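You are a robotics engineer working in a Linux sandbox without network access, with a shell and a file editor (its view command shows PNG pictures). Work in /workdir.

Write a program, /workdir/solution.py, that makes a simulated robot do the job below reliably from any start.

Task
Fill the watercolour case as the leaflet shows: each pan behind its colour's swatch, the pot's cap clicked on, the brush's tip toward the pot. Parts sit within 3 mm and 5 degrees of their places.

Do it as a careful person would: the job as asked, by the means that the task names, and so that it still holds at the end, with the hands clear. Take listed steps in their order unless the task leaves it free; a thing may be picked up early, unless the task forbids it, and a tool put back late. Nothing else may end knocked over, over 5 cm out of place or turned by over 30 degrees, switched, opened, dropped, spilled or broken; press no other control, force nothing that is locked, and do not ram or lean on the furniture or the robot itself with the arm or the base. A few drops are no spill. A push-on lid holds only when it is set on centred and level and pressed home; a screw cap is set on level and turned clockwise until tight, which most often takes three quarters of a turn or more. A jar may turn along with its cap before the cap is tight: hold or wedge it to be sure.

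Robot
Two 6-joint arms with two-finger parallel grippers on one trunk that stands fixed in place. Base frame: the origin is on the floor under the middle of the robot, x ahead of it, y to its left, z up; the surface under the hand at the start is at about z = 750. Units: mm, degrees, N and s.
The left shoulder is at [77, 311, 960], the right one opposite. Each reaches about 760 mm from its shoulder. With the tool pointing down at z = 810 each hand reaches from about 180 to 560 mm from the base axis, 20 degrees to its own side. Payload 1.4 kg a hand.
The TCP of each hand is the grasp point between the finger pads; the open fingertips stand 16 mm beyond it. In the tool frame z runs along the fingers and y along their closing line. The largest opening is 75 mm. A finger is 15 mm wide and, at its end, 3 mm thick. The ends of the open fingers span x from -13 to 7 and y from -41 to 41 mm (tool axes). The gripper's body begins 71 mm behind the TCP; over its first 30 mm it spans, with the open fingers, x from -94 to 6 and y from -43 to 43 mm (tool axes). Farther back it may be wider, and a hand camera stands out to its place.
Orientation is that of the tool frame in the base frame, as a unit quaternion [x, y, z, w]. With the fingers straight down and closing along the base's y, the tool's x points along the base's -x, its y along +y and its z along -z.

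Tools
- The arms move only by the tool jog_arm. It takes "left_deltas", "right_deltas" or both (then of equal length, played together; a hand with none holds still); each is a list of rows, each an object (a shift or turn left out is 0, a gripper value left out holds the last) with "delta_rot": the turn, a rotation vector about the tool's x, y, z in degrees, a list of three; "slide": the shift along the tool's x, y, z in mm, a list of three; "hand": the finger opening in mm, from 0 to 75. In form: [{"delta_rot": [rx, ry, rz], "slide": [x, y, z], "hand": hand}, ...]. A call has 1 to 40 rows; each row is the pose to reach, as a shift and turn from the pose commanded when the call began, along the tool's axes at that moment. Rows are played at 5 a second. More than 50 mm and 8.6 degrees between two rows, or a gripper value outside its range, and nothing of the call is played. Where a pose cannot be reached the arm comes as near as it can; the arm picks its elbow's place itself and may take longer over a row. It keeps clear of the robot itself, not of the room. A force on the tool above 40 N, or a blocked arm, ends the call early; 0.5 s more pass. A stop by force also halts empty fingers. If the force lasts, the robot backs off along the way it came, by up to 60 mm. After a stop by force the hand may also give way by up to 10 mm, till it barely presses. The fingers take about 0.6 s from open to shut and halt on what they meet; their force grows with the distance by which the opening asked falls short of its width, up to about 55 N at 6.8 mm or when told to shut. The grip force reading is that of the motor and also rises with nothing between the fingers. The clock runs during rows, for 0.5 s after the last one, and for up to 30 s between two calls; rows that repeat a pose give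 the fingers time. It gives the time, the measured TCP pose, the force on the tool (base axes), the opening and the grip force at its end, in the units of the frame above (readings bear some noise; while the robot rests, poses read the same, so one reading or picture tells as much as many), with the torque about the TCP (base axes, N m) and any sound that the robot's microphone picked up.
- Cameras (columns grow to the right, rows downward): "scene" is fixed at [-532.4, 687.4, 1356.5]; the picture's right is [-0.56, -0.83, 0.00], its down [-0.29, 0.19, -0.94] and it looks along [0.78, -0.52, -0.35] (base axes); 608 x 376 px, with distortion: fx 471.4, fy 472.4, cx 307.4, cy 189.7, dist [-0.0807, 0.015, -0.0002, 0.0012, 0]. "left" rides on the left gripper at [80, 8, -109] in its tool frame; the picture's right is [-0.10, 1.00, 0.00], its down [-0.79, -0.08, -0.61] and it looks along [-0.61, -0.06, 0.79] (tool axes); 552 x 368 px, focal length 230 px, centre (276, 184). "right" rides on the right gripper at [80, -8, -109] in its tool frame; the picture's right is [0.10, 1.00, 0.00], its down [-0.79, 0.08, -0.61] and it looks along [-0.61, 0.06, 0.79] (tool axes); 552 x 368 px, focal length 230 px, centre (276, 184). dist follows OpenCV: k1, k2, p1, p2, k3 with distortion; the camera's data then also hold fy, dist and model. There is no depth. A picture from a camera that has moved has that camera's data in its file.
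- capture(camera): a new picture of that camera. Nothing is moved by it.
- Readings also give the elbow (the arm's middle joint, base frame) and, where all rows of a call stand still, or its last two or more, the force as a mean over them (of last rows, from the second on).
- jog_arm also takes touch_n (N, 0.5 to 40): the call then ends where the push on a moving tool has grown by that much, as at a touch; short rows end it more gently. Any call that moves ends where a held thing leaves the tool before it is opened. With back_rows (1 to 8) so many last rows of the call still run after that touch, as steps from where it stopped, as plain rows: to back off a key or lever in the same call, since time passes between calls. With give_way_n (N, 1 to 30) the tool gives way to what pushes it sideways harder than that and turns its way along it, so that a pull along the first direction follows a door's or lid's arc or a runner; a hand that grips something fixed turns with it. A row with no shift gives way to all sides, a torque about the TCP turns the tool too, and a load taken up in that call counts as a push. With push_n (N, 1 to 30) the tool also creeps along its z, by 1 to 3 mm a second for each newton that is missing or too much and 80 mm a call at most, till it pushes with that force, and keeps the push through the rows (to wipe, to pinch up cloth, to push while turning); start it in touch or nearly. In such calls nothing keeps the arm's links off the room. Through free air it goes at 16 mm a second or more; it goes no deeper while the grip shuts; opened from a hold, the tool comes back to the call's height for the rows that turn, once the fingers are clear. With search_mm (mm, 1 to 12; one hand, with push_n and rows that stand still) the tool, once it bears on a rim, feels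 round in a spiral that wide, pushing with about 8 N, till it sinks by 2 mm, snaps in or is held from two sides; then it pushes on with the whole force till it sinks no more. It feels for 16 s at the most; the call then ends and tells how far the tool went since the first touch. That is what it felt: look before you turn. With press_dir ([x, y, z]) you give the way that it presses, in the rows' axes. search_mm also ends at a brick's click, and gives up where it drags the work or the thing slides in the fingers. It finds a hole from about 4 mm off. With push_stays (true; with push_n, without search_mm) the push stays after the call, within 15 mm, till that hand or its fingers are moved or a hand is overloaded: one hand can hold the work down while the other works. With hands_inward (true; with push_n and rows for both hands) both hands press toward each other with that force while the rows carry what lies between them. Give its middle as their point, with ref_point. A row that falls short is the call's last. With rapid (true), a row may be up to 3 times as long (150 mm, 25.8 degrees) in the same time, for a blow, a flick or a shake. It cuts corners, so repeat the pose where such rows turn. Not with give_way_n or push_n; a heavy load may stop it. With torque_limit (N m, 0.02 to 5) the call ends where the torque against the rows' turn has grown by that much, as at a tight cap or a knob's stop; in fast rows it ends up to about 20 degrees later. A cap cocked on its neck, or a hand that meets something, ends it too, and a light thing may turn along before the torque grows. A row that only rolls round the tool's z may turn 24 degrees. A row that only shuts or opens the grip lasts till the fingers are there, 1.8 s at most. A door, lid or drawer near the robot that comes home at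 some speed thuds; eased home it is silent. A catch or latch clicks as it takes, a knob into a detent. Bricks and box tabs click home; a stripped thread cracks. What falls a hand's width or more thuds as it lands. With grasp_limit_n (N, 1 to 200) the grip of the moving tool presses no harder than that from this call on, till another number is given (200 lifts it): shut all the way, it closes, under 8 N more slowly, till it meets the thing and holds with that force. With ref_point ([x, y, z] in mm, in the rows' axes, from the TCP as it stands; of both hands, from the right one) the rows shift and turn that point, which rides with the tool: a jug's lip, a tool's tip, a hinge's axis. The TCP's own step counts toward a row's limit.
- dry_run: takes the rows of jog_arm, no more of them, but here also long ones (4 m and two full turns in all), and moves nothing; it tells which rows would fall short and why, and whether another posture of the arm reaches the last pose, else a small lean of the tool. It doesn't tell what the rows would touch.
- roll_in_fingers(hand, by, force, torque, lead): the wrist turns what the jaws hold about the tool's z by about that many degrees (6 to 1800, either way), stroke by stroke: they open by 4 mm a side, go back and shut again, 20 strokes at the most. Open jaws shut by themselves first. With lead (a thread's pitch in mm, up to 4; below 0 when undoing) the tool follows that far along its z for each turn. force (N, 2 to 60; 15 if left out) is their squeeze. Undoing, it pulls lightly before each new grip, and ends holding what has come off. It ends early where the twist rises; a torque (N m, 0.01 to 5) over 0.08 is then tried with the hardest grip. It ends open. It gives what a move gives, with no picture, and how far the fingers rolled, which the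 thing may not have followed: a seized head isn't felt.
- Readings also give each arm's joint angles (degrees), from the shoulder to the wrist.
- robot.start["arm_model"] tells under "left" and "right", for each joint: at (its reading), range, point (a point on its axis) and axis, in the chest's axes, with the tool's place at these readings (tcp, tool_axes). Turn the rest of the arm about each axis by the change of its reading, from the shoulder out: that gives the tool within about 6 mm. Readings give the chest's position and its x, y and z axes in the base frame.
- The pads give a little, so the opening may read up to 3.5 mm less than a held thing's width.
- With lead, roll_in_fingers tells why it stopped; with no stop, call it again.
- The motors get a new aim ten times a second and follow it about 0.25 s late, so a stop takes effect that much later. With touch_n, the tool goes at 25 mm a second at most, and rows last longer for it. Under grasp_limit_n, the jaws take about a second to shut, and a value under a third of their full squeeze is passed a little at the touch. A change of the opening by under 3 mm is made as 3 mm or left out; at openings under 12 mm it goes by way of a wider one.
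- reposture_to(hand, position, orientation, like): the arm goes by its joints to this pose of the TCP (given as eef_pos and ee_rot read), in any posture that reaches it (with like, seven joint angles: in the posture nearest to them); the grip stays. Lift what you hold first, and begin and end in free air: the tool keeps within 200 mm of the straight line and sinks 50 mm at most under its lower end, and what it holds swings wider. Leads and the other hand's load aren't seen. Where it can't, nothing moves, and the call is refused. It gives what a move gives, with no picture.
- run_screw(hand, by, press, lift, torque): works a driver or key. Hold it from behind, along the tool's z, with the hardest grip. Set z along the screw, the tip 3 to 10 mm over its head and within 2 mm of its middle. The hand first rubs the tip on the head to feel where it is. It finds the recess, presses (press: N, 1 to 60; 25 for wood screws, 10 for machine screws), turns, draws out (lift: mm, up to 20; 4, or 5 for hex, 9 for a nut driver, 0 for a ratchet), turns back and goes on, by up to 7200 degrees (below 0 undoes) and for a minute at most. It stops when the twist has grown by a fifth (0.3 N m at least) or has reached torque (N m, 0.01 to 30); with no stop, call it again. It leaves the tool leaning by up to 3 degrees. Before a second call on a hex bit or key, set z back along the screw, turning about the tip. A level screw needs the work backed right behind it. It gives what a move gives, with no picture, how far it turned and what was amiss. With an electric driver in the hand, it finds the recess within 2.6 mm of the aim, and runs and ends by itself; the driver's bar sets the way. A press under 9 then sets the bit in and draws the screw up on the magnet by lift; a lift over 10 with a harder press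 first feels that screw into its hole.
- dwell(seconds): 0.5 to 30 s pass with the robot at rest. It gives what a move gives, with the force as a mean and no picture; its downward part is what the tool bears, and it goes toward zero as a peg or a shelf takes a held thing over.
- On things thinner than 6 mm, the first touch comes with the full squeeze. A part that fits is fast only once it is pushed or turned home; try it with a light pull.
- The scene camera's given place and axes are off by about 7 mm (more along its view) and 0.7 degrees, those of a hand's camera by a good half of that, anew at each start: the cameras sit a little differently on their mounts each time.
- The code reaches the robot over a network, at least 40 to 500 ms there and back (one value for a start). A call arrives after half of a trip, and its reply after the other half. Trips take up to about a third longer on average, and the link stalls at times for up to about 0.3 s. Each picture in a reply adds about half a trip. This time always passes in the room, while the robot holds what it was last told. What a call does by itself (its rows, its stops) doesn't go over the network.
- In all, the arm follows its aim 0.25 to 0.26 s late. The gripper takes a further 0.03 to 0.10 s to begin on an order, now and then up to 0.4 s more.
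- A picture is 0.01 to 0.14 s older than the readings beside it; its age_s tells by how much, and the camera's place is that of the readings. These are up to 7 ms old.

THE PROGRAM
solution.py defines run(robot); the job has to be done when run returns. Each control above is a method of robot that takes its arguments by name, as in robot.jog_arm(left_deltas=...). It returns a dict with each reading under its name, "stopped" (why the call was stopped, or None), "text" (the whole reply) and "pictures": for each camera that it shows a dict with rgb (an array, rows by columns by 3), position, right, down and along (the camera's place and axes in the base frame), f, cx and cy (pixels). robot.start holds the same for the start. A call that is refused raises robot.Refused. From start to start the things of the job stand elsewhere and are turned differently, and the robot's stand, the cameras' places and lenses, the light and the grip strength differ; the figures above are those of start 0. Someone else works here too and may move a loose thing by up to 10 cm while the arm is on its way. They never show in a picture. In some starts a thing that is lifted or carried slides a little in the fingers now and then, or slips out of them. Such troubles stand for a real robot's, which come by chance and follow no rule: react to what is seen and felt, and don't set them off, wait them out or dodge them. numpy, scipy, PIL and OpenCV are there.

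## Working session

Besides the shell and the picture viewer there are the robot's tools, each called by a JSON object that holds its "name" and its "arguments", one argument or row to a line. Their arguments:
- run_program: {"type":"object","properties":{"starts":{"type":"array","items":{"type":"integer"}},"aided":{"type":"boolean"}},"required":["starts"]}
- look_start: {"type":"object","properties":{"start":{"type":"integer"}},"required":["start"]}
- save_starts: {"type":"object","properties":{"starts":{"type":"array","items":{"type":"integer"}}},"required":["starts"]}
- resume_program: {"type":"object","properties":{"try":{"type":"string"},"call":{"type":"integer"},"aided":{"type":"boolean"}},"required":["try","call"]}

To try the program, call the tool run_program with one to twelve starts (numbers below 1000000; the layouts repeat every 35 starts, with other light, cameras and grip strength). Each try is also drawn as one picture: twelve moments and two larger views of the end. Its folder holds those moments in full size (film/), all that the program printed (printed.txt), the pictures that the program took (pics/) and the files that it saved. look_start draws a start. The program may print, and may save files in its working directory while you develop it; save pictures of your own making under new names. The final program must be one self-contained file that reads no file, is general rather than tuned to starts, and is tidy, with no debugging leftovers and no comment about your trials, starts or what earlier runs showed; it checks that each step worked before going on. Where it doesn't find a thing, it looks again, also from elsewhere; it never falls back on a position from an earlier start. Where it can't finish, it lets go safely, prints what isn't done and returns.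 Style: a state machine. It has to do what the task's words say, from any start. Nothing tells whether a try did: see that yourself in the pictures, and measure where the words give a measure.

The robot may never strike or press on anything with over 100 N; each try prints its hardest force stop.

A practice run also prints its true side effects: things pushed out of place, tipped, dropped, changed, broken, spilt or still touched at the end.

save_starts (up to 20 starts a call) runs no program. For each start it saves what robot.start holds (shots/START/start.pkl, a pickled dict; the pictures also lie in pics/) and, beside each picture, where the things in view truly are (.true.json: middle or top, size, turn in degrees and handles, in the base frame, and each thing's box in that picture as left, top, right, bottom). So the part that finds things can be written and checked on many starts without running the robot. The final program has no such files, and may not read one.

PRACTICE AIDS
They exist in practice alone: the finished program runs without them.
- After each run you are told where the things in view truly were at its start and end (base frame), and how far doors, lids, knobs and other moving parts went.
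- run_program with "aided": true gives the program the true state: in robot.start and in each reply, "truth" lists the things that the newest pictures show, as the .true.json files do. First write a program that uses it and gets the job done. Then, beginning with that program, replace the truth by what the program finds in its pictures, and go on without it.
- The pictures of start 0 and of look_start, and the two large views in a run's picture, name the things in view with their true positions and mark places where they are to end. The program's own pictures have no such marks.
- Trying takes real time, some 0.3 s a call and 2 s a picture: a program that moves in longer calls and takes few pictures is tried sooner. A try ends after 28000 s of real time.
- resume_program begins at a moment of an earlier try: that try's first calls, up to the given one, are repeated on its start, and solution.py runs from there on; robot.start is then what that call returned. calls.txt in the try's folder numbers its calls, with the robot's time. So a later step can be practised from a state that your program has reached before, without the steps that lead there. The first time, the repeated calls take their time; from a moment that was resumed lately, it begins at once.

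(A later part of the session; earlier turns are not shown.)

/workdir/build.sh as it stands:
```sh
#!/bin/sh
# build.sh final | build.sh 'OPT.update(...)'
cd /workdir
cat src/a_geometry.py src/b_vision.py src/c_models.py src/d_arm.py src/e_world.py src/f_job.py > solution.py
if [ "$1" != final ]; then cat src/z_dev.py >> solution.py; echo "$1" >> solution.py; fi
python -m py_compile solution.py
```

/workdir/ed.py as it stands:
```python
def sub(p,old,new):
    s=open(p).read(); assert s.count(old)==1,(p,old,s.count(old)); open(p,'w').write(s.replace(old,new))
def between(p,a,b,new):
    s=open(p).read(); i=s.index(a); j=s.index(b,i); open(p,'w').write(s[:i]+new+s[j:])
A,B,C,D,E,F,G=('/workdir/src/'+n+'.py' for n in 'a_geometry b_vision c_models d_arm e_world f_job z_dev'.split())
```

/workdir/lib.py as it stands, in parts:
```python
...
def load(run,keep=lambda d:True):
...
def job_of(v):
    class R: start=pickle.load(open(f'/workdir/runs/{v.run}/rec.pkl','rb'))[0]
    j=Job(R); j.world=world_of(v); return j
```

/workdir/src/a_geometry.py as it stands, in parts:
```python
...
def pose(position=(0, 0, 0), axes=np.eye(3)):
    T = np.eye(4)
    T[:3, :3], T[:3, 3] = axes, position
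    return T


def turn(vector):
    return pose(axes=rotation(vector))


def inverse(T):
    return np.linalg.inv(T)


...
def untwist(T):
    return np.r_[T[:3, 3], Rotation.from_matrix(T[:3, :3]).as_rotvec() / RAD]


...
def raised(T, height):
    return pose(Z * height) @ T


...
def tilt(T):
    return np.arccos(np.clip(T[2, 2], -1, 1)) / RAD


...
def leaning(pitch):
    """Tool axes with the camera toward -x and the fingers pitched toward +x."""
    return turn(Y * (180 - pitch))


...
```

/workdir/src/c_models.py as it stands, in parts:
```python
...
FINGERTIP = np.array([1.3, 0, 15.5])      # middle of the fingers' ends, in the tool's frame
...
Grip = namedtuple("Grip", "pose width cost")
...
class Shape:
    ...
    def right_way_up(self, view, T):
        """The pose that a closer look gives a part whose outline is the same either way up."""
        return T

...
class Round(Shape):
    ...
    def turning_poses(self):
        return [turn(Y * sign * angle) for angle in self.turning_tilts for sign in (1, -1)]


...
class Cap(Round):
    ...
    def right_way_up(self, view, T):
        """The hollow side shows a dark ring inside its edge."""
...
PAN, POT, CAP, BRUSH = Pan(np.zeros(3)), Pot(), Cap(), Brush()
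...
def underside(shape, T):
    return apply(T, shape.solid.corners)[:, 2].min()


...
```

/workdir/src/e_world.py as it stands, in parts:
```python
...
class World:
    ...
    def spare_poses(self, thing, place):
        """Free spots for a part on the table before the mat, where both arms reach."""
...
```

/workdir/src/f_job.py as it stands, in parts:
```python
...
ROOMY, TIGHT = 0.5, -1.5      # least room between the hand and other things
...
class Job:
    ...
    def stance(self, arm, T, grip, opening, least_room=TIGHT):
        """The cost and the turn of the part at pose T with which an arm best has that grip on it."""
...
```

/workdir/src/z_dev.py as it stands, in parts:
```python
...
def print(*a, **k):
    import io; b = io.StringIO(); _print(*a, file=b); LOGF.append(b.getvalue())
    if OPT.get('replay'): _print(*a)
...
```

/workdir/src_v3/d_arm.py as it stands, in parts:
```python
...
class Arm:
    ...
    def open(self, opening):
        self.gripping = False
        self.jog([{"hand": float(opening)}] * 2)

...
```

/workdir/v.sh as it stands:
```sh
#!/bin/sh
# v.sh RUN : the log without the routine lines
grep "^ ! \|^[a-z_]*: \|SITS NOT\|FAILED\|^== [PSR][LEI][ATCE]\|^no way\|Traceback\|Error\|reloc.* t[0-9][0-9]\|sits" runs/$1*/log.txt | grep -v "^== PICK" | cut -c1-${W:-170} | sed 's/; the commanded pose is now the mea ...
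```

```bash
cd /workdir && cat src/z_dev.py lib.py tmp/t5.py; ls runs | tail -30
```

```text
# ======================= development only =======================
import pickle, sys, time, traceback
np.set_printoptions(precision=2, suppress=True, linewidth=220)
_print = print; LOGF = []
def print(*a, **k):
    import io; b = io.StringIO(); _print(*a, file=b); LOGF.append(b.getvalue())
    if OPT.get('replay'): _print(*a)
class Rec:
    def __init__(s, r): s.r, s.start, s.log, s.n, s.clock = r, r.start, [], 0, 0; s.Refused = r.Refused
    def jog_arm(s, **k):
        o = s.r.jog_arm(**k); s.n += 1; s.clock = o.get('clock')
        s.log.append(('jog', k, {a: b for a, b in o.items() if a != 'pictures'}))
        ex = [l for l in o['text'].split('\n') if l and not l.startswith(('stops so far', 'left_', 'right_', 'clock', 'chest', 'left joints', 'right joints'))]
        if ex or o['stopped']: print(' ! #%d t=%s' % (s.n, o['clock']), ex)
        return o
    def capture(s, **k):
        o = s.r.capture(**k); s.n += 1; p = dict(o['pictures'][k['camera']]); p['rgb'] = cv2.imencode('.png', p['rgb'])[1]
        s.log.append(('cap', k, dict(pic=p, truth=o.get('truth')))); s.truth = o.get('truth')
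        return o
R_ = None; FITS = []; OPT = {}
def C_(j, T): return untwist(inverse(j.world.case) @ T) if j.world.case is not None else untwist(T)
def wrap(cls, name, after):
    f = getattr(cls, name)
    def g(self, *a, **k):
        o = f(self, *a, **k); after(self, o, *a, **k); return o
    setattr(cls, name, g)
_fit = fit
def fit(views, edges_from, guess, *a, **k):
    o = _fit(views, edges_from, guess, *a, **k); FITS.append((R_.n, edges_from, o)); return o
_step = Job.step
def step(self, state):
    t = time.process_time()
    if state.name not in ('CHOOSE', 'PLAN'): print('==', state.name, self.place and self.place.name, '#%d' % R_.n, 't', R_.clock)
    o = _step(self, state)
    if state.name == 'SURVEY':
        for a in self.arms: print(a.name, 'err', a.error, 'n', len(a.sightings), 'mount', untwist(inverse(camera_mount(a.side)) @ a.mount))
        for p in PLACES:
            th = self.world.thing_for(p); print('  ', p.name, th and '%s n%d c%.2f' % (C_(self, th.pose)[[0, 1, 2, 5]].round(1), th.sightings, th.is_like(PAN) and colour_costs(th.colours)[PLACES.index(p)]))
        print('   things', len(self.world.things))
        if OPT.get('survey'): return State.DONE
    if state.name == 'PLAN' and self.way:
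        w = self.way; print('== PLAN', self.place.name, w.arm.name, 'cost %.1f' % w.cost, 'pitch %.0f' % (180 - tilt(w.grip.pose)), 'open', w.opening, '' if w.spare is None else 'SPARE t%.0f>%.0f w%d' % (tilt(self.thing.pose), tilt(w.spare), w.grip.width), *([w.grip.pose[0, 3].round(), untwist(w.pick_stance)[3], untwist(w.put_stance)[3]] if self.place is BRUSH_PLACE else []), 'cpu %.1f' % (time.process_time() - t))
    return o
Job.step = step
_anchor = World.anchor
def anchor(self, arm, view):
    t = view.tool; n = len(FITS); c = self.case; o = _anchor(self, arm, view); f = max((f[2] for f in FITS[n:]), key=lambda f: f.quality, default=None)
    view.n = R_.n; view.note = '#%d %s' % (R_.n, ('A%.1f q%.2f s%.2f' % (distance(t, view.tool), f.quality, f.support) if o else 'none' + (' q%.2f s%.2f' % (f.quality, f.support) if f else '')))
    if c is not None and c is not self.case: print(' ! case shifted', gap(c, self.case))
    if OPT.get('state') in ('survey', 'search', 'recover', 'review'): print('  ', view.note)
    OPT['view'] = view; return o
World.anchor = anchor
_s2 = Job.step
def step2(self, state): OPT['state'] = state.name.lower(); return _s2(self, state)
Job.step = step2
wrap(Arm, 'measure_mount', lambda s, o: print('   mount q%.2f' % FITS[-1][2].quality))
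_settle = World.settle
def settle(self, *a, **k):
    n = len(FITS); o = _settle(self, *a, **k); OPT['free'] = FITS[n][2]; return o
World.settle = settle
def V_(a, n=1): return '[' + ' '.join('%.*f' % (n, x + 0) for x in np.round(a, n)) + ']'
def E_(s, T, name):
    """estimate minus truth, case frame"""
    tr = R_.truth or []; key = {'brush': 'mop brush'}.get(name, name.replace(' pan', ' paint pan'))
    c = [x for x in tr if 'case' in x['name']]; t = [x for x in tr if x['name'] == key]
    if c: OPT['tc'] = c[0]
    if not t or 'tc' not in OPT: return ''
    c, t = OPT['tc'], t[0]; C = pose((*c['centre'][:2], 768.6), rotation(Z * (c['yaw'] + 90)))
    return 'err' + V_(apply(inverse(s.world.case) @ T, Z * (0 if name == 'brush' else t['size'][2] / 2)) - apply(inverse(C), t['centre'])) + (' TILT%d' % t['tilt'] if t['tilt'] > 1 else '')
def F_(T):
    f = next((f[2] for f in FITS[::-1][:20] if distance(f[2].pose, T) < 1e-6), FITS[-1][2]); return 'q%.2f/%.2f' % (f.quality, f.score)
wrap(Job, 'relocate', lambda s, o, v: print('  ', v.note, 'reloc' if o else 'RELOC FAILED', V_(C_(s, s.thing.pose)[[0, 1, 2, 5]]), 't%.0f' % tilt(s.thing.pose), F_(s.thing.pose), 'fz%.1f' % C_(s, OPT['free'].pose)[2], *(['miss', V_(untwist(inverse(s.arm.tool) @ s.grasp_pose())[:3])] if OPT['state'] == 'pick' else []), E_(s, s.thing.pose, s.place.name)))
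wrap(Job, 'measure_hold', lambda s, o, v: print('  ', v.note, 'SLIP' if np.allclose(s.slipped_hold, s.world.hold) else 'hold', V_(untwist(inverse(s.way.grip.pose @ s.world.hold))[[0, 2, 4]]), F_(v.tool @ s.world.hold), *(['at', V_(gap(s.destination() @ s.way.put_stance, v.tool @ s.world.hold))] if OPT['state'] == 'put' else ['w', s.arm.opening]), E_(s, v.tool @ s.world.hold, s.place.name)))
def sits_(s, o, th, p, vs):
    if not (o and OPT['state'] == 'review'): print('  ', vs[-1].note, 'sits' if o else 'SITS NOT', p.name, V_(untwist(inverse(s.world.case @ p.seat) @ alike(th.shape, th.pose, s.world.case @ p.seat))), F_(th.pose), 'seated %.2f' % max(f[2].score for f in FITS[-12:-10]), 'askew %.2f' % max(f[2].score for f in FITS[-10:]), E_(s, th.pose, p.name))
wrap(Job, 'sits', sits_)
wrap(Arm, 'push_down', lambda s, o, f: print('   push', f, V_(s.tool[:3, 3]), 'lean %.0f' % (180 - tilt(s.tool)), R_.log[-1][2][s.name + '_force']))
def run(robot):
    global R_
    R_ = Rec(robot); job = None
    try:
        job = OPT['job'] = Job(R_)
        for p in PLACES:
            if OPT.get('only') and not any(k in p.name for k in OPT['only']): job.tries[p.name] = 99
        job.run()
    except Exception: print(traceback.format_exc()); _print(traceback.format_exc()[-600:])
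    finally:
        print('calls', R_.n, 'pics', sum(l[0] == 'cap' for l in R_.log), 'cpu %.0f' % time.process_time(), 'troubles', job.troubles)
        if not OPT.get('replay'):
            pickle.dump((robot.start, R_.log), open('rec.pkl', 'wb')); pickle.dump(VIEWS, open('views.pkl', 'wb')); open('log.txt', 'w').write(''.join(LOGF)); _print(LOGF[-2][:150] + LOGF[-1], end='')
VIEWS = []
_look = Job.look
def look(self):
    v = _look(self); w = self.world
    VIEWS.append(dict(n=R_.n, tool=v.tool, mount=v.mount, opening=v.opening, state=OPT['state'], place=self.place and self.place.name, hold=w.hold if w.held else None, case=w.case, anchored=v.anchored,
                      thing=self.thing and self.thing.pose, things=[(next((k for k in PANS if PANS[k] is t.shape), type(t.shape).__name__), t.pose, t.place and t.place.name) for t in w.things], stands=[T for T, _ in w.stands]))
    return v
Job.look = look
def search_(s, o):
    key = {'brush': 'mop brush'}.get(s.place.name, s.place.name.replace(' pan', ' paint pan')); t = s.world.thing_for(s.place)
    tr = next((x for l in R_.log[::-1][:30] if l[0] == 'cap' for x in l[2]['truth'] or [] if x['name'] == key), None)
    print(' ! searched', s.place.name, t and V_(C_(s, t.pose), 0), 'true', tr and (tr['centre'], tr['yaw'], tr['tilt']), t and E_(s, t.pose, s.place.name))
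wrap(Job, 'search', search_)
# test scene: some pans are first set down gently on their side, end or top
_plans = Job.plans
def plans(self, least_room):
    todo = OPT.get('lay', {}).get(self.place.name.split()[0]); PAN = self.place.shape
    if todo:
        roll, th = np.array(todo[0], float), self.thing
        grips = [g for g in PAN.turning_grips() if any(self.stance(a, th.pose, g, g.width + 3, least_room) for a in self.arms)]
        for spare in self.world.spare_poses(th, self.place):
            for sign in (1, -1):
                T = turn(Z * (90 * (roll[1] == 0) + OPT.get('yaw', 20))) @ turn(sign * roll)
                w = self.best_plan(grips, th.pose, raised(spare @ T, -underside(PAN, T)), least_room)
                if w: todo.pop(0); print(' ! LAYING', self.place.name, roll); OPT['forget'] = not todo; yield w; return
        todo.clear(); print(' ! cannot lay')
    yield from _plans(self, least_room)
Job.plans = plans
def forget_(s, o):
    if OPT.pop('forget', 0) and s.thing in s.world.things: s.lose(s.thing.pose); s.tries[s.place.name] = 1
wrap(Job, 'set_aside', forget_)
# exec this: current src + load(run) -> {n: View with .d}, draw(), sheet()
import os,sys,pickle,time,glob
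exec(''.join(open('/workdir/src/'+f).read() for f in sorted(os.listdir('/workdir/src')) if f.endswith('.py') and f[0]!='z'))
np.set_printoptions(precision=2,suppress=True,linewidth=220)
SH=dict(Pan=PAN,Pot=POT,Cap=CAP,Brush=BRUSH,**PANS)
def load(run,keep=lambda d:True):
    start,LOG=pickle.load(open(f'/workdir/runs/{run}/rec.pkl','rb')); out={}
    casts={}
    for d in pickle.load(open(f'/workdir/runs/{run}/views.pkl','rb')):
        cam=LOG[d['n']-1][1]['camera']; first=d['anchored'] and cam not in casts
        if not keep(d) and not first: continue
        p=dict(LOG[d['n']-1][2]['pic']); p['rgb']=cv2.imdecode(p['rgb'],1)
        if first:
            v=View(p,np.ones(3),d['tool'],d['mount'],d['opening']); casts[cam]=colour_cast(v,d['case']); v.run=run; v.d=d; v.truth=LOG[d['n']-1][2]['truth']; true_pose(v,'brush')
        if not keep(d): continue
        v=View(p,casts.get(cam,np.ones(3)),d['tool'],d['mount'],d['opening']); v.rgb=p['rgb']; v.cam=cam; v.d=d; v.run=run; v.n=d['n']; v.truth=LOG[d['n']-1][2]['truth']; v.anchored=d['anchored']; out[d['n']]=v
    return out
def world_of(v):
    w=World(); w.case=w.ground=v.d['case']
    for k,T,p in v.d['things']:
        t=Thing(SH[k],T); t.place=next((q for q in PLACES if q.name==p),None); w.things.append(t); t.shape=t.place.shape if t.place else t.shape
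        if v.d['hold'] is not None and np.allclose(T,v.d['thing']): w.held,w.hold=t,v.d['hold']
    return w
def draw(v,items,crop=(190,70,370,250),sc=2.8,screens=lambda v:[],label=''):
    im=cv2.resize(np.ascontiguousarray(v.rgb[:,:,::-1]),None,fx=sc,fy=sc,interpolation=cv2.INTER_CUBIC)
    for T,ef in items:
        E=moved(T,ef(v,apply(inverse(T),v.camera[:3,3]))); E=E[v.shows(E[:,:3],screens(v))]
        if not len(E): continue
        n,t,s=v.match(E,1.5); uv=v.project(E[:,:3]); ok=(s>0)&(np.abs(((uv-t)*n).sum(1))<0.7)
        for q,g,e in zip(uv,ok,E): cv2.circle(im,tuple(np.round(((q+0.5)*sc-0.5)*4).astype(int)),4,(0,200,0) if g else (0,0,255) if e[13] else (255,0,0),-1,cv2.LINE_AA,2)
    x0,y0=[int(a*sc) for a in crop[:2]]; im=im[y0:y0+round((crop[3]-crop[1])*sc),x0:x0+round((crop[2]-crop[0])*sc)].copy(); cv2.putText(im,'%s %d %s'%(v.run[9:],v.n,label),(5,22),0,0.6,(0,0,255),2); return im
def sheet(ims,nc=3):
    ims=list(ims)
    while len(ims)%nc: ims.append(ims[0]*0)
    cv2.imwrite('/workdir/tmp/a.png',np.vstack([np.hstack(ims[i:i+nc]) for i in range(0,len(ims),nc)]))
def true_pose(v,name):
    """True pose in the world frame of the view (None if not listed or tilted)."""
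    key={'brush':'mop brush'}.get(name,name.replace(' pan',' paint pan'))
    t=[x for x in v.truth or [] if x['name']==key]; c=[x for x in v.truth or [] if 'case' in x['name']]
    if c: CASES[v.run]=c[0]
    if not t or t[0]['tilt']>2 or v.run not in CASES: return None
    c,t=CASES[v.run],t[0]; C=pose((*c['centre'][:2],768.6),rotation(Z*(c['yaw']+90)))
    h=0 if name=='brush' else t['size'][2]/2
    return v.d['case']@inverse(C)@pose(np.array(t['centre'])-Z*h,rotation(Z*(t['yaw']+90)))
CASES={}
def job_of(v):
    class R: start=pickle.load(open(f'/workdir/runs/{v.run}/rec.pkl','rb'))[0]
    j=Job(R); j.world=world_of(v); return j
exec(open('/workdir/lib.py').read())
v=load('027_start112',lambda d:d['n']==89)[89]; j=job_of(v); w=j.world
j.thing=next(t for t in w.things if t.shape is CAP); j.place=CAP_PLACE; j.thing.pose=CAP.right_way_up(v,j.thing.pose); print(untwist(inverse(w.case)@j.thing.pose))
th=j.thing
for g in CAP.turning_grips():
    r=[j.stance(a,th.pose,g,g.width+14,TIGHT) for a in j.arms]
    if any(r):
        print('pitch',round(untwist(g.pose)[4]),'lean %.0f'%(180-tilt(th.pose@g.pose)),[x and round(x[0],1) for x in r],end=' | ')
        for T in CAP.turning_poses()[-4:]:
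            print([any(j.stance(a,raised(s@T,-underside(CAP,T)),g,g.width) for a in j.arms) for s in w.spare_poses(th,CAP_PLACE)].count(True),end=' ')
        print()
T=CAP.turning_poses()[-1]; s=w.spare_poses(th,CAP_PLACE)[0]; P=raised(s@T,-underside(CAP,T))
for g in CAP.turning_grips()[14:18]:
  for st in CAP.symmetries[::12]:
    tool=P@st@g.pose; print(round(180-tilt(tool)),round(np.arcsin(tool[2,0])/RAD),[round(a.solve(tool)[1],1) for a in j.arms],w.clearance(tool,43,th).round(1))
019_start85
019_start86
020_start85
021_start106
021_start107
021_start109
021_start112
021_start122
021_start127
022_start103
022_start106
022_start107
022_start112
022_start17
022_start31
022_start78
022_start79
023_start106
023_start112
023_start78
023_start79
024_start106
024_start112
024_start130
024_start138
024_start141
024_start144
025_start141
026_start112
027_start112
```

```bash
cd /workdir && cat > tmp/t6.py <<'E'
exec(open('/workdir/lib.py').read())
v=load('027_start112',lambda d:d['n']==89)[89]; j=job_of(v); w=j.world
j.thing=next(t for t in w.things if t.shape is CAP); j.place=CAP_PLACE; j.thing.pose=CAP.right_way_up(v,j.thing.pose); print(untwist(inverse(w.case)@j.thing.pose))
th=j.thing
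grips=[Grip(pose(CAP.middle) @ leaning(p) @ pose(2 * Z - FINGERTIP), 43, p) for p in range(130,232,4)]
for g in grips:
    r=[j.stance(a,th.pose,g,g.width+14,TIGHT) for a in j.arms]
    if any(r) and abs(g.cost-180)>30:
        print('pitch',g.cost,'lean %.0f'%(180-tilt(th.pose@g.pose)),[x and round(x[0],1) for x in r],end=' | ')
        for yaw in (0,45,90,135,180,225,270,315):
          print([sum(any(j.stance(a,raised(s@T,-underside(CAP,T)),g,g.width) for a in j.arms) for s in w.spare_poses(th,CAP_PLACE)[:4]) for T in (turn(Z*yaw)@turn(Y*ang) for ang in (90,95,100))],end=' ')
        print()
E
OMP_NUM_THREADS=1 timeout 550 python tmp/t6.py
```

```text
[-158.69   -7.09   -4.6   145.63  105.79    0.  ]
pitch 138 lean 42 [np.float64(3.3), np.float64(2.5)] | [0, 0, 4] [4, 4, 4] [4, 4, 4] [0, 2, 3] [0, 0, 0] [0, 3, 4] [4, 4, 4] [4, 4, 4] 
pitch 142 lean 38 [np.float64(1.0), np.float64(0.9)] | [0, 0, 0] [0, 4, 4] [0, 4, 4] [0, 0, 3] [0, 0, 0] [0, 0, 4] [0, 4, 4] [0, 4, 4] 
pitch 146 lean 34 [np.float64(0.7), np.float64(0.7)] | [0, 0, 0] [0, 0, 4] [0, 0, 4] [0, 0, 2] [0, 0, 0] [0, 0, 3] [0, 0, 4] [0, 0, 4] 
pitch 214 lean 34 [np.float64(0.7), np.float64(0.7)] | [0, 0, 0] [0, 0, 0] [0, 0, 0] [0, 0, 0] [0, 0, 0] [0, 0, 0] [0, 0, 0] [0, 0, 0] 
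pitch 218 lean 38 [np.float64(0.9), np.float64(0.9)] | [0, 0, 0] [0, 0, 3] [0, 0, 2] [0, 0, 0] [0, 0, 0] [0, 0, 0] [0, 0, 2] [0, 0, 4] 
pitch 222 lean 42 [np.float64(1.0), np.float64(1.0)] | [0, 0, 0] [0, 3, 3] [0, 2, 4] [0, 0, 3] [0, 0, 0] [0, 0, 4] [0, 2, 4] [0, 4, 4] 
pitch 226 lean 46 [np.float64(1.2), np.float64(1.2)] | [0, 0, 0] [3, 3, 4] [2, 3, 4] [0, 3, 4] [0, 0, 0] [0, 1, 4] [2, 3, 4] [4, 4, 4] 
```

```bash
cd /workdir && python - <<'E'
from ed import *
sub(C,"return [turn(Y * sign * angle) for angle in self.turning_tilts for sign in (1, -1)]","return [turn(Z * yaw) @ turn(Y * angle) for angle in self.turning_tilts for yaw in (0, 180, 90, -90)]")
E
./build.sh "OPT.update(only=['pot'])"; cat runs/026_start112/calls.txt | sed -n 70,80p
```

```text
70 151.6 s jog_arm
71 152.1 s capture
72 154.8 s jog_arm
73 156.2 s jog_arm
74 158.1 s jog_arm
75 160.3 s jog_arm
76 161.9 s jog_arm
77 166.8 s jog_arm
78 167.4 s capture
79 174.9 s jog_arm
80 177.1 s jog_arm
```

{"name": "resume_program", "arguments": {
  "try": "026_start112",
  "call": 76,
  "aided": true
}}

```text
start 112: the program ran to its end; ended at 717 s after 187 calls; force stops 0; side effects: none; picture: runs/028_start112/film.png
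truly, at the start (base frame, mm): yellow paint pan middle [520.0, -245.0, 769.0], turned -93.0 degrees; beige paint pan middle [440.0, 212.0, 769.0], turned -89.0 degrees; orange paint pan middle [440.0, -379.0, 769.0], turned -87.0 degrees; red paint pan middle [510.0, 286.0, 769.0], turned -51.0 degrees; pink paint pan middle [423.0, 136.0, 769.0], turned 69.0 degrees; purple paint pan middle [520.0, -312.0, 769.0], turned -82.0 degrees; blue paint pan middle [520.0, 212.0, 769.0], turned -94.0 degrees; teal paint pan middle [500.0, -396.0, 769.0], turned 92.0 degrees; green paint pan middle [440.0, -245.0, 769.0], turned -88.0 degrees; brown paint pan middle [520.0, 145.0, 769.0], turned -84.0 degrees; grey paint pan middle [440.0, -312.0, 769.0], turned -98.0 degrees; black paint pan middle [440.0, 279.0, 769.0], turned -99.0 degrees; water pot middle [610.0, -265.0, 782.0], turned -90.0 degrees; mop brush middle [620.0, 207.0, 778.0], turned 54.0 degrees; pot cap middle [610.0, -350.0, 767.0], turned -90.0 degrees; blue t-shirt middle [392.0, 741.0, 760.0], its own corners (two of the hem, then the upper outer ends) [[192.0, 892.0, 752.0], [215.0, 580.0, 752.0], [504.0, 529.0, 754.0], [489.0, 914.0, 751.0]], the middle of its top edge [500.0, 742.0, 752.0], 56% lying open
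truly, at the end (base frame, mm): yellow paint pan middle [520.0, -245.0, 769.0], turned -93.0 degrees; beige paint pan middle [440.0, 212.0, 769.0], turned -89.0 degrees; orange paint pan middle [440.0, -379.0, 769.0], turned -87.0 degrees; red paint pan middle [510.0, 286.0, 769.0], turned -51.0 degrees; pink paint pan middle [423.0, 136.0, 769.0], turned 70.0 degrees; purple paint pan middle [520.0, -312.0, 769.0], turned -82.0 degrees; blue paint pan middle [520.0, 212.0, 769.0], turned -94.0 degrees; teal paint pan middle [500.0, -396.0, 769.0], turned 92.0 degrees; green paint pan middle [440.0, -245.0, 769.0], turned -88.0 degrees; brown paint pan middle [520.0, 145.0, 769.0], turned -84.0 degrees; grey paint pan middle [440.0, -312.0, 769.0], turned -98.0 degrees; black paint pan middle [440.0, 279.0, 769.0], turned -99.0 degrees; water pot middle [546.0, -151.0, 790.0], turned 45.0 degrees; mop brush middle [620.0, 207.0, 778.0], turned 63.0 degrees; pot cap middle [546.0, -151.0, 811.0], turned 128.0 degrees; blue t-shirt middle [392.0, 741.0, 760.0], its own corners (two of the hem, then the upper outer ends) [[192.0, 892.0, 752.0], [215.0, 580.0, 752.0], [504.0, 529.0, 754.0], [489.0, 914.0, 751.0]], the middle of its top edge [500.0, 742.0, 752.0], 56% lying open
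Not done: yellow pan, beige pan, orange pan, red pan, pink pan, purple pan, blue pan, teal pan, green pan, brown pan, grey pan, black pan, brush
calls 187 pics 74 cpu 142 troubles 0
```

```bash
cd /workdir && ./v.sh 028 && grep -n "turning_tilts" src/c_models.py
```

```text
== SEARCH water pot #37 t 244.7
 ! searched water pot [25 -101 -1 1 0 98] true ([546.0, -151.0, 790.0], -97.0, 0) err[-0.6 -0.5 -0.6]
== PLAN water pot right cost 0.8 pitch 6 open 54  cpu 0.4
   #104 A1.1 q0.98 s0.26 SITS NOT water pot [0.2 0.6 1.2 0.1 -0.3 0.0] q0.92/0.62 seated 0.62 askew 0.64 err[-0.2 0.4 1.3]
   #107 A1.2 q0.91 s0.69 sits water pot [-0.4 0.3 0.0 0.0 -0.1 0.0] q0.87/0.73 seated 0.73 askew 0.77 err[-0.7 0.1 0.1]
== PLAN pot cap right cost 2.1 pitch 6 open 57  cpu 1.6
== PLAN pot cap right cost 1.5 pitch 144 open 57 SPARE t180>95 w43 cpu 4.2
== PLAN pot cap right cost 1.4 pitch 144 open 57 SPARE t179>95 w43 cpu 2.8
   #113 A4.4 q0.90 s0.29 reloc [-159.0 -6.7 -0.4 -0.1] t179 q0.75/0.74 fz-14.0 miss [-3.4 -2.4 40.4] err[-1.1 1.3 4.2] TILT180
   #115 A1.1 q0.84 s0.23 reloc [-158.7 -6.8 -0.5 -0.1] t179 q0.77/0.71 fz-14.0 miss [1.2 -1.1 18.3] err[-0.8 1.2 4.1] TILT180
   #117 A0.2 q0.84 s0.21 reloc [-158.2 -6.9 -0.8 -0.2] t179 q0.74/0.67 fz-14.0 miss [0.6 -1.1 -0.2] err[-0.3 1.1 3.8] TILT180
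== SET_ASIDE pot cap #119 t 543.9
== PLAN pot cap left cost 1.2 pitch 56 open 57 SPARE t95>25 w43 cpu 3.3
   #129 A3.2 q0.87 s0.33 reloc [-161.4 37.4 3.7 65.9] t95 q0.86/0.71 fz-14.0 miss [-2.4 2.1 49.7] err[0.8 1.3 -0.3] TILT90
   #131 A2.0 q0.85 s0.24 reloc [-162.2 36.9 3.6 63.8] t95 q0.94/0.80 fz-14.0 miss [-0.8 0.5 19.3] err[0.3 0.9 -0.4] TILT90
   #133 none q0.77 s0.18 reloc [-162.1 36.1 3.6 63.3] t95 q0.84/0.76 fz-14.0 miss [0.5 -1.4 -0.5] err[0.5 0.0 -0.4] TILT90
== SET_ASIDE pot cap #135 t 584.9
== PLAN pot cap right cost 2.1 pitch 6 open 57  cpu 1.6
   #147 A2.1 q0.95 s0.30 RELOC FAILED [-159.1 -7.0 -18.6 10.3] t0 q0.00/0.00 fz-18.6 miss [-0.5 2.6 45.0] err[-0.1 -118.0 0.0]
== PLAN pot cap right cost 2.1 pitch 6 open 57  cpu 1.7
 ! #174 t=680.3 ['heard: snap']
   #179 A0.9 q0.91 s0.71 sits pot cap [-0.3 -0.2 -0.1 0.0 0.0 0.0] q0.98/0.87 seated 0.87 askew 0.91 err[-0.6 -0.4 0.5]
309:        return [turn(Z * yaw) @ turn(Y * angle) for angle in self.turning_tilts for yaw in (0, 180, 90, -90)]
319:    turning_axes, turning_tilts = ((0, 40, 7),), (0, 14, 26, 90, 108, 120)
349:    turning_axes, turning_tilts, most_heel_down = ((0, 43, 2),), (0, 25, 45, 90, 95), 44
```

```bash
cd /workdir && ls runs/024_start130 runs/024_start130/film | head -40; ./build.sh pass; cp -r src src_v4
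```

```text
runs/024_start130:
calls.txt
film
film.png
log.txt
pics
printed.txt
rec.pkl
solution.py
views.pkl

runs/024_start130/film:
00_0s.png
01_45s.png
02_76s.png
03_117s.png
04_168s.png
05_211s.png
06_295s.png
07_367s.png
08_512s.png
09_714s.png
10_806s.png
11_934s.png
```

{"name": "run_program", "arguments": {
  "starts": [141,145,148,149,151,153,155,157],
  "aided": true
}}

```text
start 141: the program ran to its end; ended at 771 s after 524 calls; force stops 0; side effects: none; picture: runs/029_start141/film.png
truly, at the start (base frame, mm): yellow paint pan middle [570.0, -195.0, 769.0], turned -93.0 degrees; beige paint pan middle [490.0, 262.0, 769.0], turned -89.0 degrees; orange paint pan middle [493.0, -348.0, 769.0], turned 13.0 degrees; red paint pan middle [570.0, 329.0, 769.0], turned -83.0 degrees; pink paint pan middle [490.0, 195.0, 769.0], turned -100.0 degrees; purple paint pan middle [570.0, -262.0, 769.0], turned -82.0 degrees; blue paint pan middle [570.0, 262.0, 769.0], turned -94.0 degrees; teal paint pan middle [570.0, -329.0, 769.0], turned -92.0 degrees; green paint pan middle [490.0, -195.0, 769.0], turned -88.0 degrees; brown paint pan middle [570.0, 195.0, 769.0], turned -84.0 degrees; grey paint pan middle [490.0, -262.0, 769.0], turned -98.0 degrees; black paint pan middle [490.0, 329.0, 769.0], turned -99.0 degrees; water pot middle [660.0, -215.0, 782.0], turned -90.0 degrees; mop brush middle [670.0, 257.0, 778.0], turned 54.0 degrees; pot cap middle [660.0, -300.0, 767.0], turned -90.0 degrees; blue t-shirt middle [442.0, 791.0, 760.0], its own corners (two of the hem, then the upper outer ends) [[242.0, 942.0, 752.0], [265.0, 630.0, 752.0], [555.0, 579.0, 754.0], [539.0, 964.0, 751.0]], the middle of its top edge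 [550.0, 791.0, 752.0], 56% lying open
truly, at the end (base frame, mm): yellow paint pan middle [595.0, 113.0, 777.0], turned -90.0 degrees; beige paint pan middle [594.0, 81.0, 777.0], turned -90.0 degrees; orange paint pan middle [595.0, 49.0, 777.0], turned -90.0 degrees; red paint pan middle [594.0, 17.0, 777.0], turned -90.0 degrees; pink paint pan middle [594.0, -15.0, 777.0], turned -90.0 degrees; purple paint pan middle [595.0, -47.0, 777.0], turned -90.0 degrees; blue paint pan middle [525.0, 113.0, 777.0], turned -90.0 degrees; teal paint pan middle [524.0, 81.0, 777.0], turned -90.0 degrees; green paint pan middle [525.0, 49.0, 777.0], turned -90.0 degrees; brown paint pan middle [524.0, 17.0, 777.0], turned -90.0 degrees; grey paint pan middle [525.0, -15.0, 777.0], turned -90.0 degrees; black paint pan middle [524.0, -47.0, 777.0], turned -90.0 degrees; water pot middle [596.0, -101.0, 790.0], turned -101.0 degrees; mop brush middle [640.0, -8.0, 786.0], turned 0.0 degrees; pot cap middle [596.0, -101.0, 811.0], turned -112.0 degrees; sliding lid middle [387.0, -257.0, 586.0], turned -90.0 degrees
The case is filled.
calls 524 pics 211 cpu 98 troubles 0

start 145: the program ran to its end; ended at 840 s after 484 calls; force stops 0; side effects: none; picture: runs/029_start145/film.png
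truly, at the start (base frame, mm): yellow paint pan middle [520.0, -245.0, 769.0], turned -93.0 degrees; beige paint pan middle [440.0, 212.0, 769.0], turned -89.0 degrees; orange paint pan middle [441.0, -390.0, 769.0], turned -96.0 degrees; red paint pan middle [520.0, 279.0, 769.0], turned -83.0 degrees; pink paint pan middle [440.0, 145.0, 769.0], turned -100.0 degrees; purple paint pan middle [520.0, -312.0, 769.0], turned -82.0 degrees; blue paint pan middle [520.0, 212.0, 769.0], turned -94.0 degrees; teal paint pan middle [535.0, -379.0, 769.0], turned -75.0 degrees; green paint pan middle [440.0, -245.0, 769.0], turned -88.0 degrees; brown paint pan middle [520.0, 145.0, 769.0], turned -84.0 degrees; grey paint pan middle [456.0, -331.0, 769.0], turned -65.0 degrees; black paint pan middle [440.0, 279.0, 769.0], turned -99.0 degrees; water pot middle [610.0, -265.0, 782.0], turned -90.0 degrees; mop brush middle [620.0, 207.0, 778.0], turned 53.0 degrees; pot cap middle [610.0, -350.0, 767.0], turned -90.0 degrees; blue t-shirt middle [392.0, 741.0, 760.0], its own corners (two of the hem, then the upper outer ends) [[192.0, 892.0, 752.0], [215.0, 580.0, 752.0], [504.0, 529.0, 754.0], [489.0, 914.0, 751.0]], the middle of its top edge [500.0, 742.0, 752.0], 56% lying open
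truly, at the end (base frame, mm): yellow paint pan middle [544.0, 63.0, 777.0], turned -90.0 degrees; beige paint pan middle [544.0, 31.0, 777.0], turned -90.0 degrees; orange paint pan middle [544.0, -1.0, 777.0], turned -90.0 degrees; red paint pan middle [544.0, -33.0, 777.0], turned -90.0 degrees; pink paint pan middle [544.0, -65.0, 777.0], turned -90.0 degrees; purple paint pan middle [544.0, -98.0, 777.0], turned -90.0 degrees; blue paint pan middle [474.0, 63.0, 777.0], turned -90.0 degrees; teal paint pan middle [474.0, 31.0, 777.0], turned -90.0 degrees; green paint pan middle [474.0, -1.0, 777.0], turned -90.0 degrees; brown paint pan middle [474.0, -33.0, 777.0], turned -90.0 degrees; grey paint pan middle [474.0, -65.0, 777.0], turned -90.0 degrees; black paint pan middle [474.0, -98.0, 777.0], turned -90.0 degrees; water pot middle [546.0, -151.0, 790.0], turned 65.0 degrees; mop brush middle [590.0, -57.0, 786.0], turned 0.0 degrees; pot cap middle [546.0, -151.0, 811.0], turned -76.0 degrees; blue t-shirt middle [392.0, 741.0, 760.0], its own corners (two of the hem, then the upper outer ends) [[192.0, 892.0, 752.0], [215.0, 580.0, 752.0], [504.0, 529.0, 754.0], [489.0, 914.0, 751.0]], the middle of its top edge [500.0, 742.0, 752.0], 56% lying open
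The case is filled.
calls 484 pics 197 cpu 90 troubles 0

start 148: the program ran to its end; ended at 717 s after 490 calls; force stops 0; side effects: none; picture: runs/029_start148/film.png
truly, at the start (base frame, mm): yellow paint pan middle [520.0, -195.0, 769.0], turned -93.0 degrees; beige paint pan middle [450.0, 246.0, 769.0], turned -163.0 degrees; orange paint pan middle [440.0, -329.0, 769.0], turned -87.0 degrees; red paint pan middle [520.0, 329.0, 769.0], turned -83.0 degrees; pink paint pan middle [432.0, 185.0, 769.0], turned 75.0 degrees; blue paint pan middle [520.0, 262.0, 769.0], turned -94.0 degrees; teal paint pan middle [520.0, -329.0, 769.0], turned -92.0 degrees; green paint pan middle [440.0, -195.0, 769.0], turned -88.0 degrees; brown paint pan middle [503.0, 191.0, 769.0], turned 179.0 degrees; grey paint pan middle [440.0, -262.0, 769.0], turned -98.0 degrees; black paint pan middle [440.0, 329.0, 769.0], turned -99.0 degrees; water pot middle [610.0, -215.0, 782.0], turned -90.0 degrees; mop brush middle [620.0, 257.0, 778.0], turned 54.0 degrees; pot cap middle [610.0, -300.0, 767.0], turned -90.0 degrees; blue t-shirt middle [392.0, 791.0, 760.0], its own corners (two of the hem, then the upper outer ends) [[192.0, 942.0, 752.0], [215.0, 630.0, 752.0], [505.0, 579.0, 754.0], [489.0, 964.0, 751.0]], the middle of its top edge [500.0, 791.0, 752.0], 56% lying open
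truly, at the end (base frame, mm): yellow paint pan middle [544.0, 113.0, 777.0], turned -90.0 degrees; beige paint pan middle [544.0, 81.0, 777.0], turned -90.0 degrees; orange paint pan middle [545.0, 49.0, 777.0], turned -90.0 degrees; red paint pan middle [545.0, 17.0, 777.0], turned -90.0 degrees; pink paint pan middle [545.0, -15.0, 777.0], turned 90.0 degrees; purple paint pan middle [544.0, -47.0, 777.0], turned -90.0 degrees; blue paint pan middle [475.0, 113.0, 777.0], turned -90.0 degrees; teal paint pan middle [474.0, 81.0, 777.0], turned -90.0 degrees; green paint pan middle [475.0, 49.0, 777.0], turned -90.0 degrees; brown paint pan middle [474.0, 17.0, 777.0], turned 90.0 degrees; grey paint pan middle [475.0, -15.0, 777.0], turned -90.0 degrees; black paint pan middle [474.0, -48.0, 777.0], turned -90.0 degrees; water pot middle [546.0, -101.0, 790.0], turned -107.0 degrees; mop brush middle [590.0, -8.0, 786.0], turned 0.0 degrees; pot cap middle [546.0, -101.0, 811.0], turned -84.0 degrees; blue t-shirt middle [392.0, 791.0, 760.0], its own corners (two of the hem, then the upper outer ends) [[192.0, 942.0, 752.0], [215.0, 630.0, 752.0], [505.0, 579.0, 754.0], [489.0, 964.0, 751.0]], the middle of its top edge [500.0, 791.0, 752.0], 56% lying open
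The case is filled.
calls 490 pics 199 cpu 90 troubles 0

start 149: the program ran to its end; ended at 700 s after 499 calls; force stops 0; side effects: none; picture: runs/029_start149/film.png
truly, at the start (base frame, mm): yellow paint pan middle [520.0, -195.0, 769.0], turned -93.0 degrees; beige paint pan middle [440.0, 262.0, 769.0], turned -89.0 degrees; orange paint pan middle [440.0, -329.0, 769.0], turned -87.0 degrees; red paint pan middle [520.0, 329.0, 769.0], turned -83.0 degrees; pink paint pan middle [440.0, 195.0, 769.0], turned -100.0 degrees; purple paint pan middle [520.0, -262.0, 769.0], turned -82.0 degrees; blue paint pan middle [520.0, 262.0, 769.0], turned -94.0 degrees; teal paint pan middle [520.0, -329.0, 769.0], turned -92.0 degrees; green paint pan middle [440.0, -195.0, 769.0], turned -88.0 degrees; brown paint pan middle [500.0, 211.0, 769.0], turned 93.0 degrees; grey paint pan middle [421.0, -247.0, 769.0], turned -65.0 degrees; black paint pan middle [440.0, 349.0, 769.0], turned 156.0 degrees; water pot middle [610.0, -215.0, 782.0], turned -90.0 degrees; mop brush middle [620.0, 257.0, 778.0], turned 54.0 degrees; pot cap middle [610.0, -300.0, 767.0], turned -90.0 degrees; blue t-shirt middle [392.0, 791.0, 760.0], its own corners (two of the hem, then the upper outer ends) [[192.0, 942.0, 752.0], [215.0, 630.0, 752.0], [505.0, 579.0, 754.0], [489.0, 964.0, 751.0]], the middle of its top edge [500.0, 791.0, 752.0], 56% lying open
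truly, at the end (base frame, mm): yellow paint pan middle [544.0, 113.0, 777.0], turned -90.0 degrees; beige paint pan middle [545.0, 81.0, 777.0], turned -90.0 degrees; orange paint pan middle [544.0, 49.0, 777.0], turned -90.0 degrees; red paint pan middle [545.0, 17.0, 777.0], turned -90.0 degrees; pink paint pan middle [545.0, -15.0, 777.0], turned -90.0 degrees; purple paint pan middle [544.0, -47.0, 777.0], turned -90.0 degrees; blue paint pan middle [474.0, 113.0, 777.0], turned -90.0 degrees; teal paint pan middle [475.0, 81.0, 777.0], turned -90.0 degrees; green paint pan middle [475.0, 49.0, 777.0], turned -90.0 degrees; brown paint pan middle [474.0, 17.0, 777.0], turned 90.0 degrees; grey paint pan middle [475.0, -15.0, 777.0], turned -90.0 degrees; black paint pan middle [474.0, -48.0, 777.0], turned 90.0 degrees; water pot middle [546.0, -101.0, 790.0], turned -103.0 degrees; mop brush middle [590.0, -8.0, 786.0], turned 0.0 degrees; pot cap middle [546.0, -101.0, 811.0], turned -71.0 degrees
The case is filled.
calls 499 pics 206 cpu 89 troubles 0

start 151: the program ran to its end; ended at 686 s after 439 calls; force stops 2, the hardest at 40 N; side effects: none; picture: runs/029_start151/film.png
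truly, at the start (base frame, mm): yellow paint pan middle [520.0, -245.0, 769.0], turned -93.0 degrees; beige paint pan middle [452.0, 222.0, 769.0], turned 178.0 degrees; orange paint pan middle [440.0, -379.0, 769.0], turned -87.0 degrees; red paint pan middle [520.0, 279.0, 769.0], turned -83.0 degrees; pink paint pan middle [440.0, 145.0, 769.0], turned -100.0 degrees; purple paint pan middle [539.0, -330.0, 769.0], turned -179.0 degrees; blue paint pan middle [520.0, 212.0, 769.0], turned -94.0 degrees; teal paint pan middle [520.0, -379.0, 769.0], turned -92.0 degrees; green paint pan middle [440.0, -245.0, 769.0], turned -88.0 degrees; brown paint pan middle [520.0, 145.0, 769.0], turned -84.0 degrees; grey paint pan middle [440.0, -312.0, 769.0], turned -98.0 degrees; black paint pan middle [440.0, 279.0, 769.0], turned -99.0 degrees; water pot middle [610.0, -265.0, 782.0], turned -90.0 degrees; mop brush middle [620.0, 207.0, 778.0], turned 54.0 degrees; pot cap middle [610.0, -350.0, 767.0], turned -90.0 degrees; watercolour case middle [520.0, -50.0, 775.0], turned -90.0 degrees
truly, at the end (base frame, mm): yellow paint pan middle [545.0, 63.0, 777.0], turned -90.0 degrees; beige paint pan middle [545.0, 31.0, 777.0], turned -90.0 degrees; orange paint pan middle [545.0, -1.0, 777.0], turned -90.0 degrees; red paint pan middle [544.0, -33.0, 777.0], turned -90.0 degrees; pink paint pan middle [544.0, -65.0, 777.0], turned -90.0 degrees; purple paint pan middle [544.0, -97.0, 777.0], turned 90.0 degrees; blue paint pan middle [475.0, 63.0, 777.0], turned -90.0 degrees; teal paint pan middle [474.0, 32.0, 777.0], turned -90.0 degrees; green paint pan middle [475.0, 0.0, 777.0], turned -90.0 degrees; brown paint pan middle [474.0, -32.0, 777.0], turned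 -90.0 degrees; grey paint pan middle [474.0, -64.0, 777.0], turned -90.0 degrees; black paint pan middle [474.0, -97.0, 777.0], turned -90.0 degrees; water pot middle [546.0, -150.0, 790.0], turned -93.0 degrees; mop brush middle [620.0, 207.0, 778.0], turned 25.0 degrees; pot cap middle [546.0, -150.0, 811.0], turned -78.0 degrees; blue t-shirt middle [392.0, 741.0, 760.0], its own corners (two of the hem, then the upper outer ends) [[192.0, 892.0, 752.0], [215.0, 580.0, 752.0], [505.0, 529.0, 754.0], [489.0, 914.0, 751.0]], the middle of its top edge [500.0, 741.0, 752.0], 56% lying open
Not done: pot cap, brush
calls 439 pics 178 cpu 71 troubles 12

start 153: the program ran to its end; ended at 723 s after 460 calls; force stops 0; side effects: none; picture: runs/029_start153/film.png
truly, at the start (base frame, mm): yellow paint pan middle [520.0, -195.0, 769.0], turned -93.0 degrees; beige paint pan middle [440.0, 262.0, 769.0], turned -89.0 degrees; orange paint pan middle [455.0, -315.0, 769.0], turned 74.0 degrees; red paint pan middle [507.0, 312.0, 769.0], turned -73.0 degrees; pink paint pan middle [440.0, 195.0, 769.0], turned -100.0 degrees; purple paint pan middle [520.0, -262.0, 769.0], turned -82.0 degrees; blue paint pan middle [520.0, 262.0, 769.0], turned -94.0 degrees; teal paint pan middle [520.0, -329.0, 769.0], turned -92.0 degrees; green paint pan middle [445.0, -209.0, 769.0], turned -99.0 degrees; brown paint pan middle [520.0, 195.0, 769.0], turned -84.0 degrees; grey paint pan middle [440.0, -262.0, 769.0], turned -98.0 degrees; black paint pan middle [440.0, 329.0, 769.0], turned -99.0 degrees; water pot middle [610.0, -215.0, 782.0], turned -90.0 degrees; mop brush middle [620.0, 257.0, 778.0], turned 53.0 degrees; pot cap middle [610.0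, -300.0, 767.0], turned -90.0 degrees; blue t-shirt middle [392.0, 791.0, 760.0], its own corners (two of the hem, then the upper outer ends) [[192.0, 942.0, 752.0], [215.0, 630.0, 752.0], [505.0, 579.0, 754.0], [489.0, 964.0, 751.0]], the middle of its top edge [500.0, 791.0, 752.0], 56% lying open
truly, at the end (base frame, mm): yellow paint pan middle [544.0, 113.0, 777.0], turned -90.0 degrees; beige paint pan middle [545.0, 81.0, 777.0], turned -90.0 degrees; orange paint pan middle [544.0, 49.0, 777.0], turned 90.0 degrees; red paint pan middle [545.0, 17.0, 777.0], turned -90.0 degrees; pink paint pan middle [544.0, -15.0, 777.0], turned -90.0 degrees; purple paint pan middle [544.0, -48.0, 777.0], turned -90.0 degrees; blue paint pan middle [475.0, 113.0, 777.0], turned -90.0 degrees; teal paint pan middle [474.0, 81.0, 777.0], turned -90.0 degrees; green paint pan middle [474.0, 49.0, 777.0], turned -90.0 degrees; brown paint pan middle [474.0, 17.0, 777.0], turned -90.0 degrees; grey paint pan middle [474.0, -15.0, 777.0], turned -90.0 degrees; black paint pan middle [474.0, -47.0, 777.0], turned -90.0 degrees; water pot middle [547.0, -101.0, 790.0], turned -98.0 degrees; mop brush middle [590.0, -8.0, 786.0], turned 0.0 degrees; pot cap middle [547.0, -101.0, 811.0], turned -85.0 degrees
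The case is filled.
calls 460 pics 186 cpu 78 troubles 0

start 155: the program ran to its end; ended at 780 s after 486 calls; force stops 0; side effects: none; picture: runs/029_start155/film.png
truly, at the start (base frame, mm): yellow paint pan middle [520.0, -295.0, 769.0], turned -93.0 degrees; beige paint pan middle [428.0, 169.0, 769.0], turned -59.0 degrees; orange paint pan middle [440.0, -429.0, 769.0], turned -87.0 degrees; red paint pan middle [524.0, 247.0, 769.0], turned 153.0 degrees; pink paint pan middle [440.0, 95.0, 769.0], turned -100.0 degrees; purple paint pan middle [520.0, -362.0, 769.0], turned -82.0 degrees; blue paint pan middle [520.0, 162.0, 769.0], turned -94.0 degrees; teal paint pan middle [501.0, -436.0, 769.0], turned -169.0 degrees; green paint pan middle [431.0, -302.0, 769.0], turned 90.0 degrees; brown paint pan middle [520.0, 95.0, 769.0], turned -84.0 degrees; grey paint pan middle [425.0, -371.0, 769.0], turned 171.0 degrees; black paint pan middle [440.0, 229.0, 769.0], turned -99.0 degrees; water pot middle [610.0, -315.0, 782.0], turned -90.0 degrees; mop brush middle [620.0, 157.0, 778.0], turned 53.0 degrees; pot cap middle [610.0, -400.0, 767.0], turned -90.0 degrees; watercolour case middle [520.0, -100.0, 775.0], turned -90.0 degrees
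truly, at the end (base frame, mm): yellow paint pan middle [544.0, 13.0, 777.0], turned -90.0 degrees; beige paint pan middle [544.0, -19.0, 777.0], turned -90.0 degrees; orange paint pan middle [544.0, -51.0, 777.0], turned -90.0 degrees; red paint pan middle [544.0, -83.0, 777.0], turned 90.0 degrees; pink paint pan middle [544.0, -115.0, 777.0], turned -90.0 degrees; purple paint pan middle [544.0, -147.0, 777.0], turned -90.0 degrees; blue paint pan middle [474.0, 13.0, 777.0], turned -90.0 degrees; teal paint pan middle [474.0, -19.0, 777.0], turned -90.0 degrees; green paint pan middle [474.0, -51.0, 777.0], turned 90.0 degrees; brown paint pan middle [474.0, -83.0, 777.0], turned 90.0 degrees; grey paint pan middle [474.0, -115.0, 777.0], turned 90.0 degrees; black paint pan middle [474.0, -147.0, 777.0], turned -90.0 degrees; water pot middle [546.0, -201.0, 790.0], turned -92.0 degrees; mop brush middle [590.0, -108.0, 786.0], turned 0.0 degrees; pot cap middle [546.0, -201.0, 811.0], turned -32.0 degrees; blue t-shirt middle [392.0, 691.0, 760.0], its own corners (two of the hem, then the upper outer ends) [[192.0, 842.0, 752.0], [215.0, 530.0, 752.0], [505.0, 479.0, 754.0], [489.0, 864.0, 751.0]], the middle of its top edge [500.0, 691.0, 752.0], 56% lying open
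The case is filled.
calls 486 pics 194 cpu 92 troubles 0

start 157: the program ran to its end; ended at 859 s after 492 calls; force stops 0; side effects: none; picture: runs/029_start157/film.png
truly, at the start (base frame, mm): yellow paint pan middle [570.0, -195.0, 769.0], turned -93.0 degrees; beige paint pan middle [480.0, 258.0, 769.0], turned -165.0 degrees; orange paint pan middle [490.0, -329.0, 769.0], turned -87.0 degrees; red paint pan middle [561.0, 330.0, 769.0], turned -159.0 degrees; pink paint pan middle [490.0, 195.0, 769.0], turned -100.0 degrees; purple paint pan middle [570.0, -262.0, 769.0], turned -82.0 degrees; blue paint pan middle [577.0, 269.0, 769.0], turned 148.0 degrees; teal paint pan middle [570.0, -329.0, 769.0], turned -92.0 degrees; green paint pan middle [490.0, -195.0, 769.0], turned -88.0 degrees; brown paint pan middle [570.0, 195.0, 769.0], turned -84.0 degrees; grey paint pan middle [490.0, -262.0, 769.0], turned -98.0 degrees; black paint pan middle [490.0, 329.0, 769.0], turned -99.0 degrees; water pot middle [666.0, -222.0, 782.0], turned 177.0 degrees; mop brush middle [670.0, 257.0, 778.0], turned 55.0 degrees; pot cap middle [660.0, -300.0, 767.0], turned -90.0 degrees
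truly, at the end (base frame, mm): yellow paint pan middle [595.0, 113.0, 777.0], turned -90.0 degrees; beige paint pan middle [595.0, 81.0, 777.0], turned -90.0 degrees; orange paint pan middle [595.0, 49.0, 777.0], turned -90.0 degrees; red paint pan middle [595.0, 17.0, 777.0], turned -90.0 degrees; pink paint pan middle [595.0, -15.0, 777.0], turned -90.0 degrees; purple paint pan middle [594.0, -48.0, 777.0], turned -90.0 degrees; blue paint pan middle [524.0, 113.0, 777.0], turned 90.0 degrees; teal paint pan middle [525.0, 81.0, 777.0], turned -90.0 degrees; green paint pan middle [525.0, 49.0, 777.0], turned -90.0 degrees; brown paint pan middle [524.0, 17.0, 777.0], turned -90.0 degrees; grey paint pan middle [525.0, -15.0, 777.0], turned -90.0 degrees; black paint pan middle [524.0, -48.0, 777.0], turned -90.0 degrees; water pot middle [597.0, -101.0, 790.0], turned 172.0 degrees; mop brush middle [640.0, -9.0, 786.0], turned 0.0 degrees; pot cap middle [597.0, -101.0, 811.0], turned -77.0 degrees
The case is filled.
calls 492 pics 195 cpu 85 troubles 0
```

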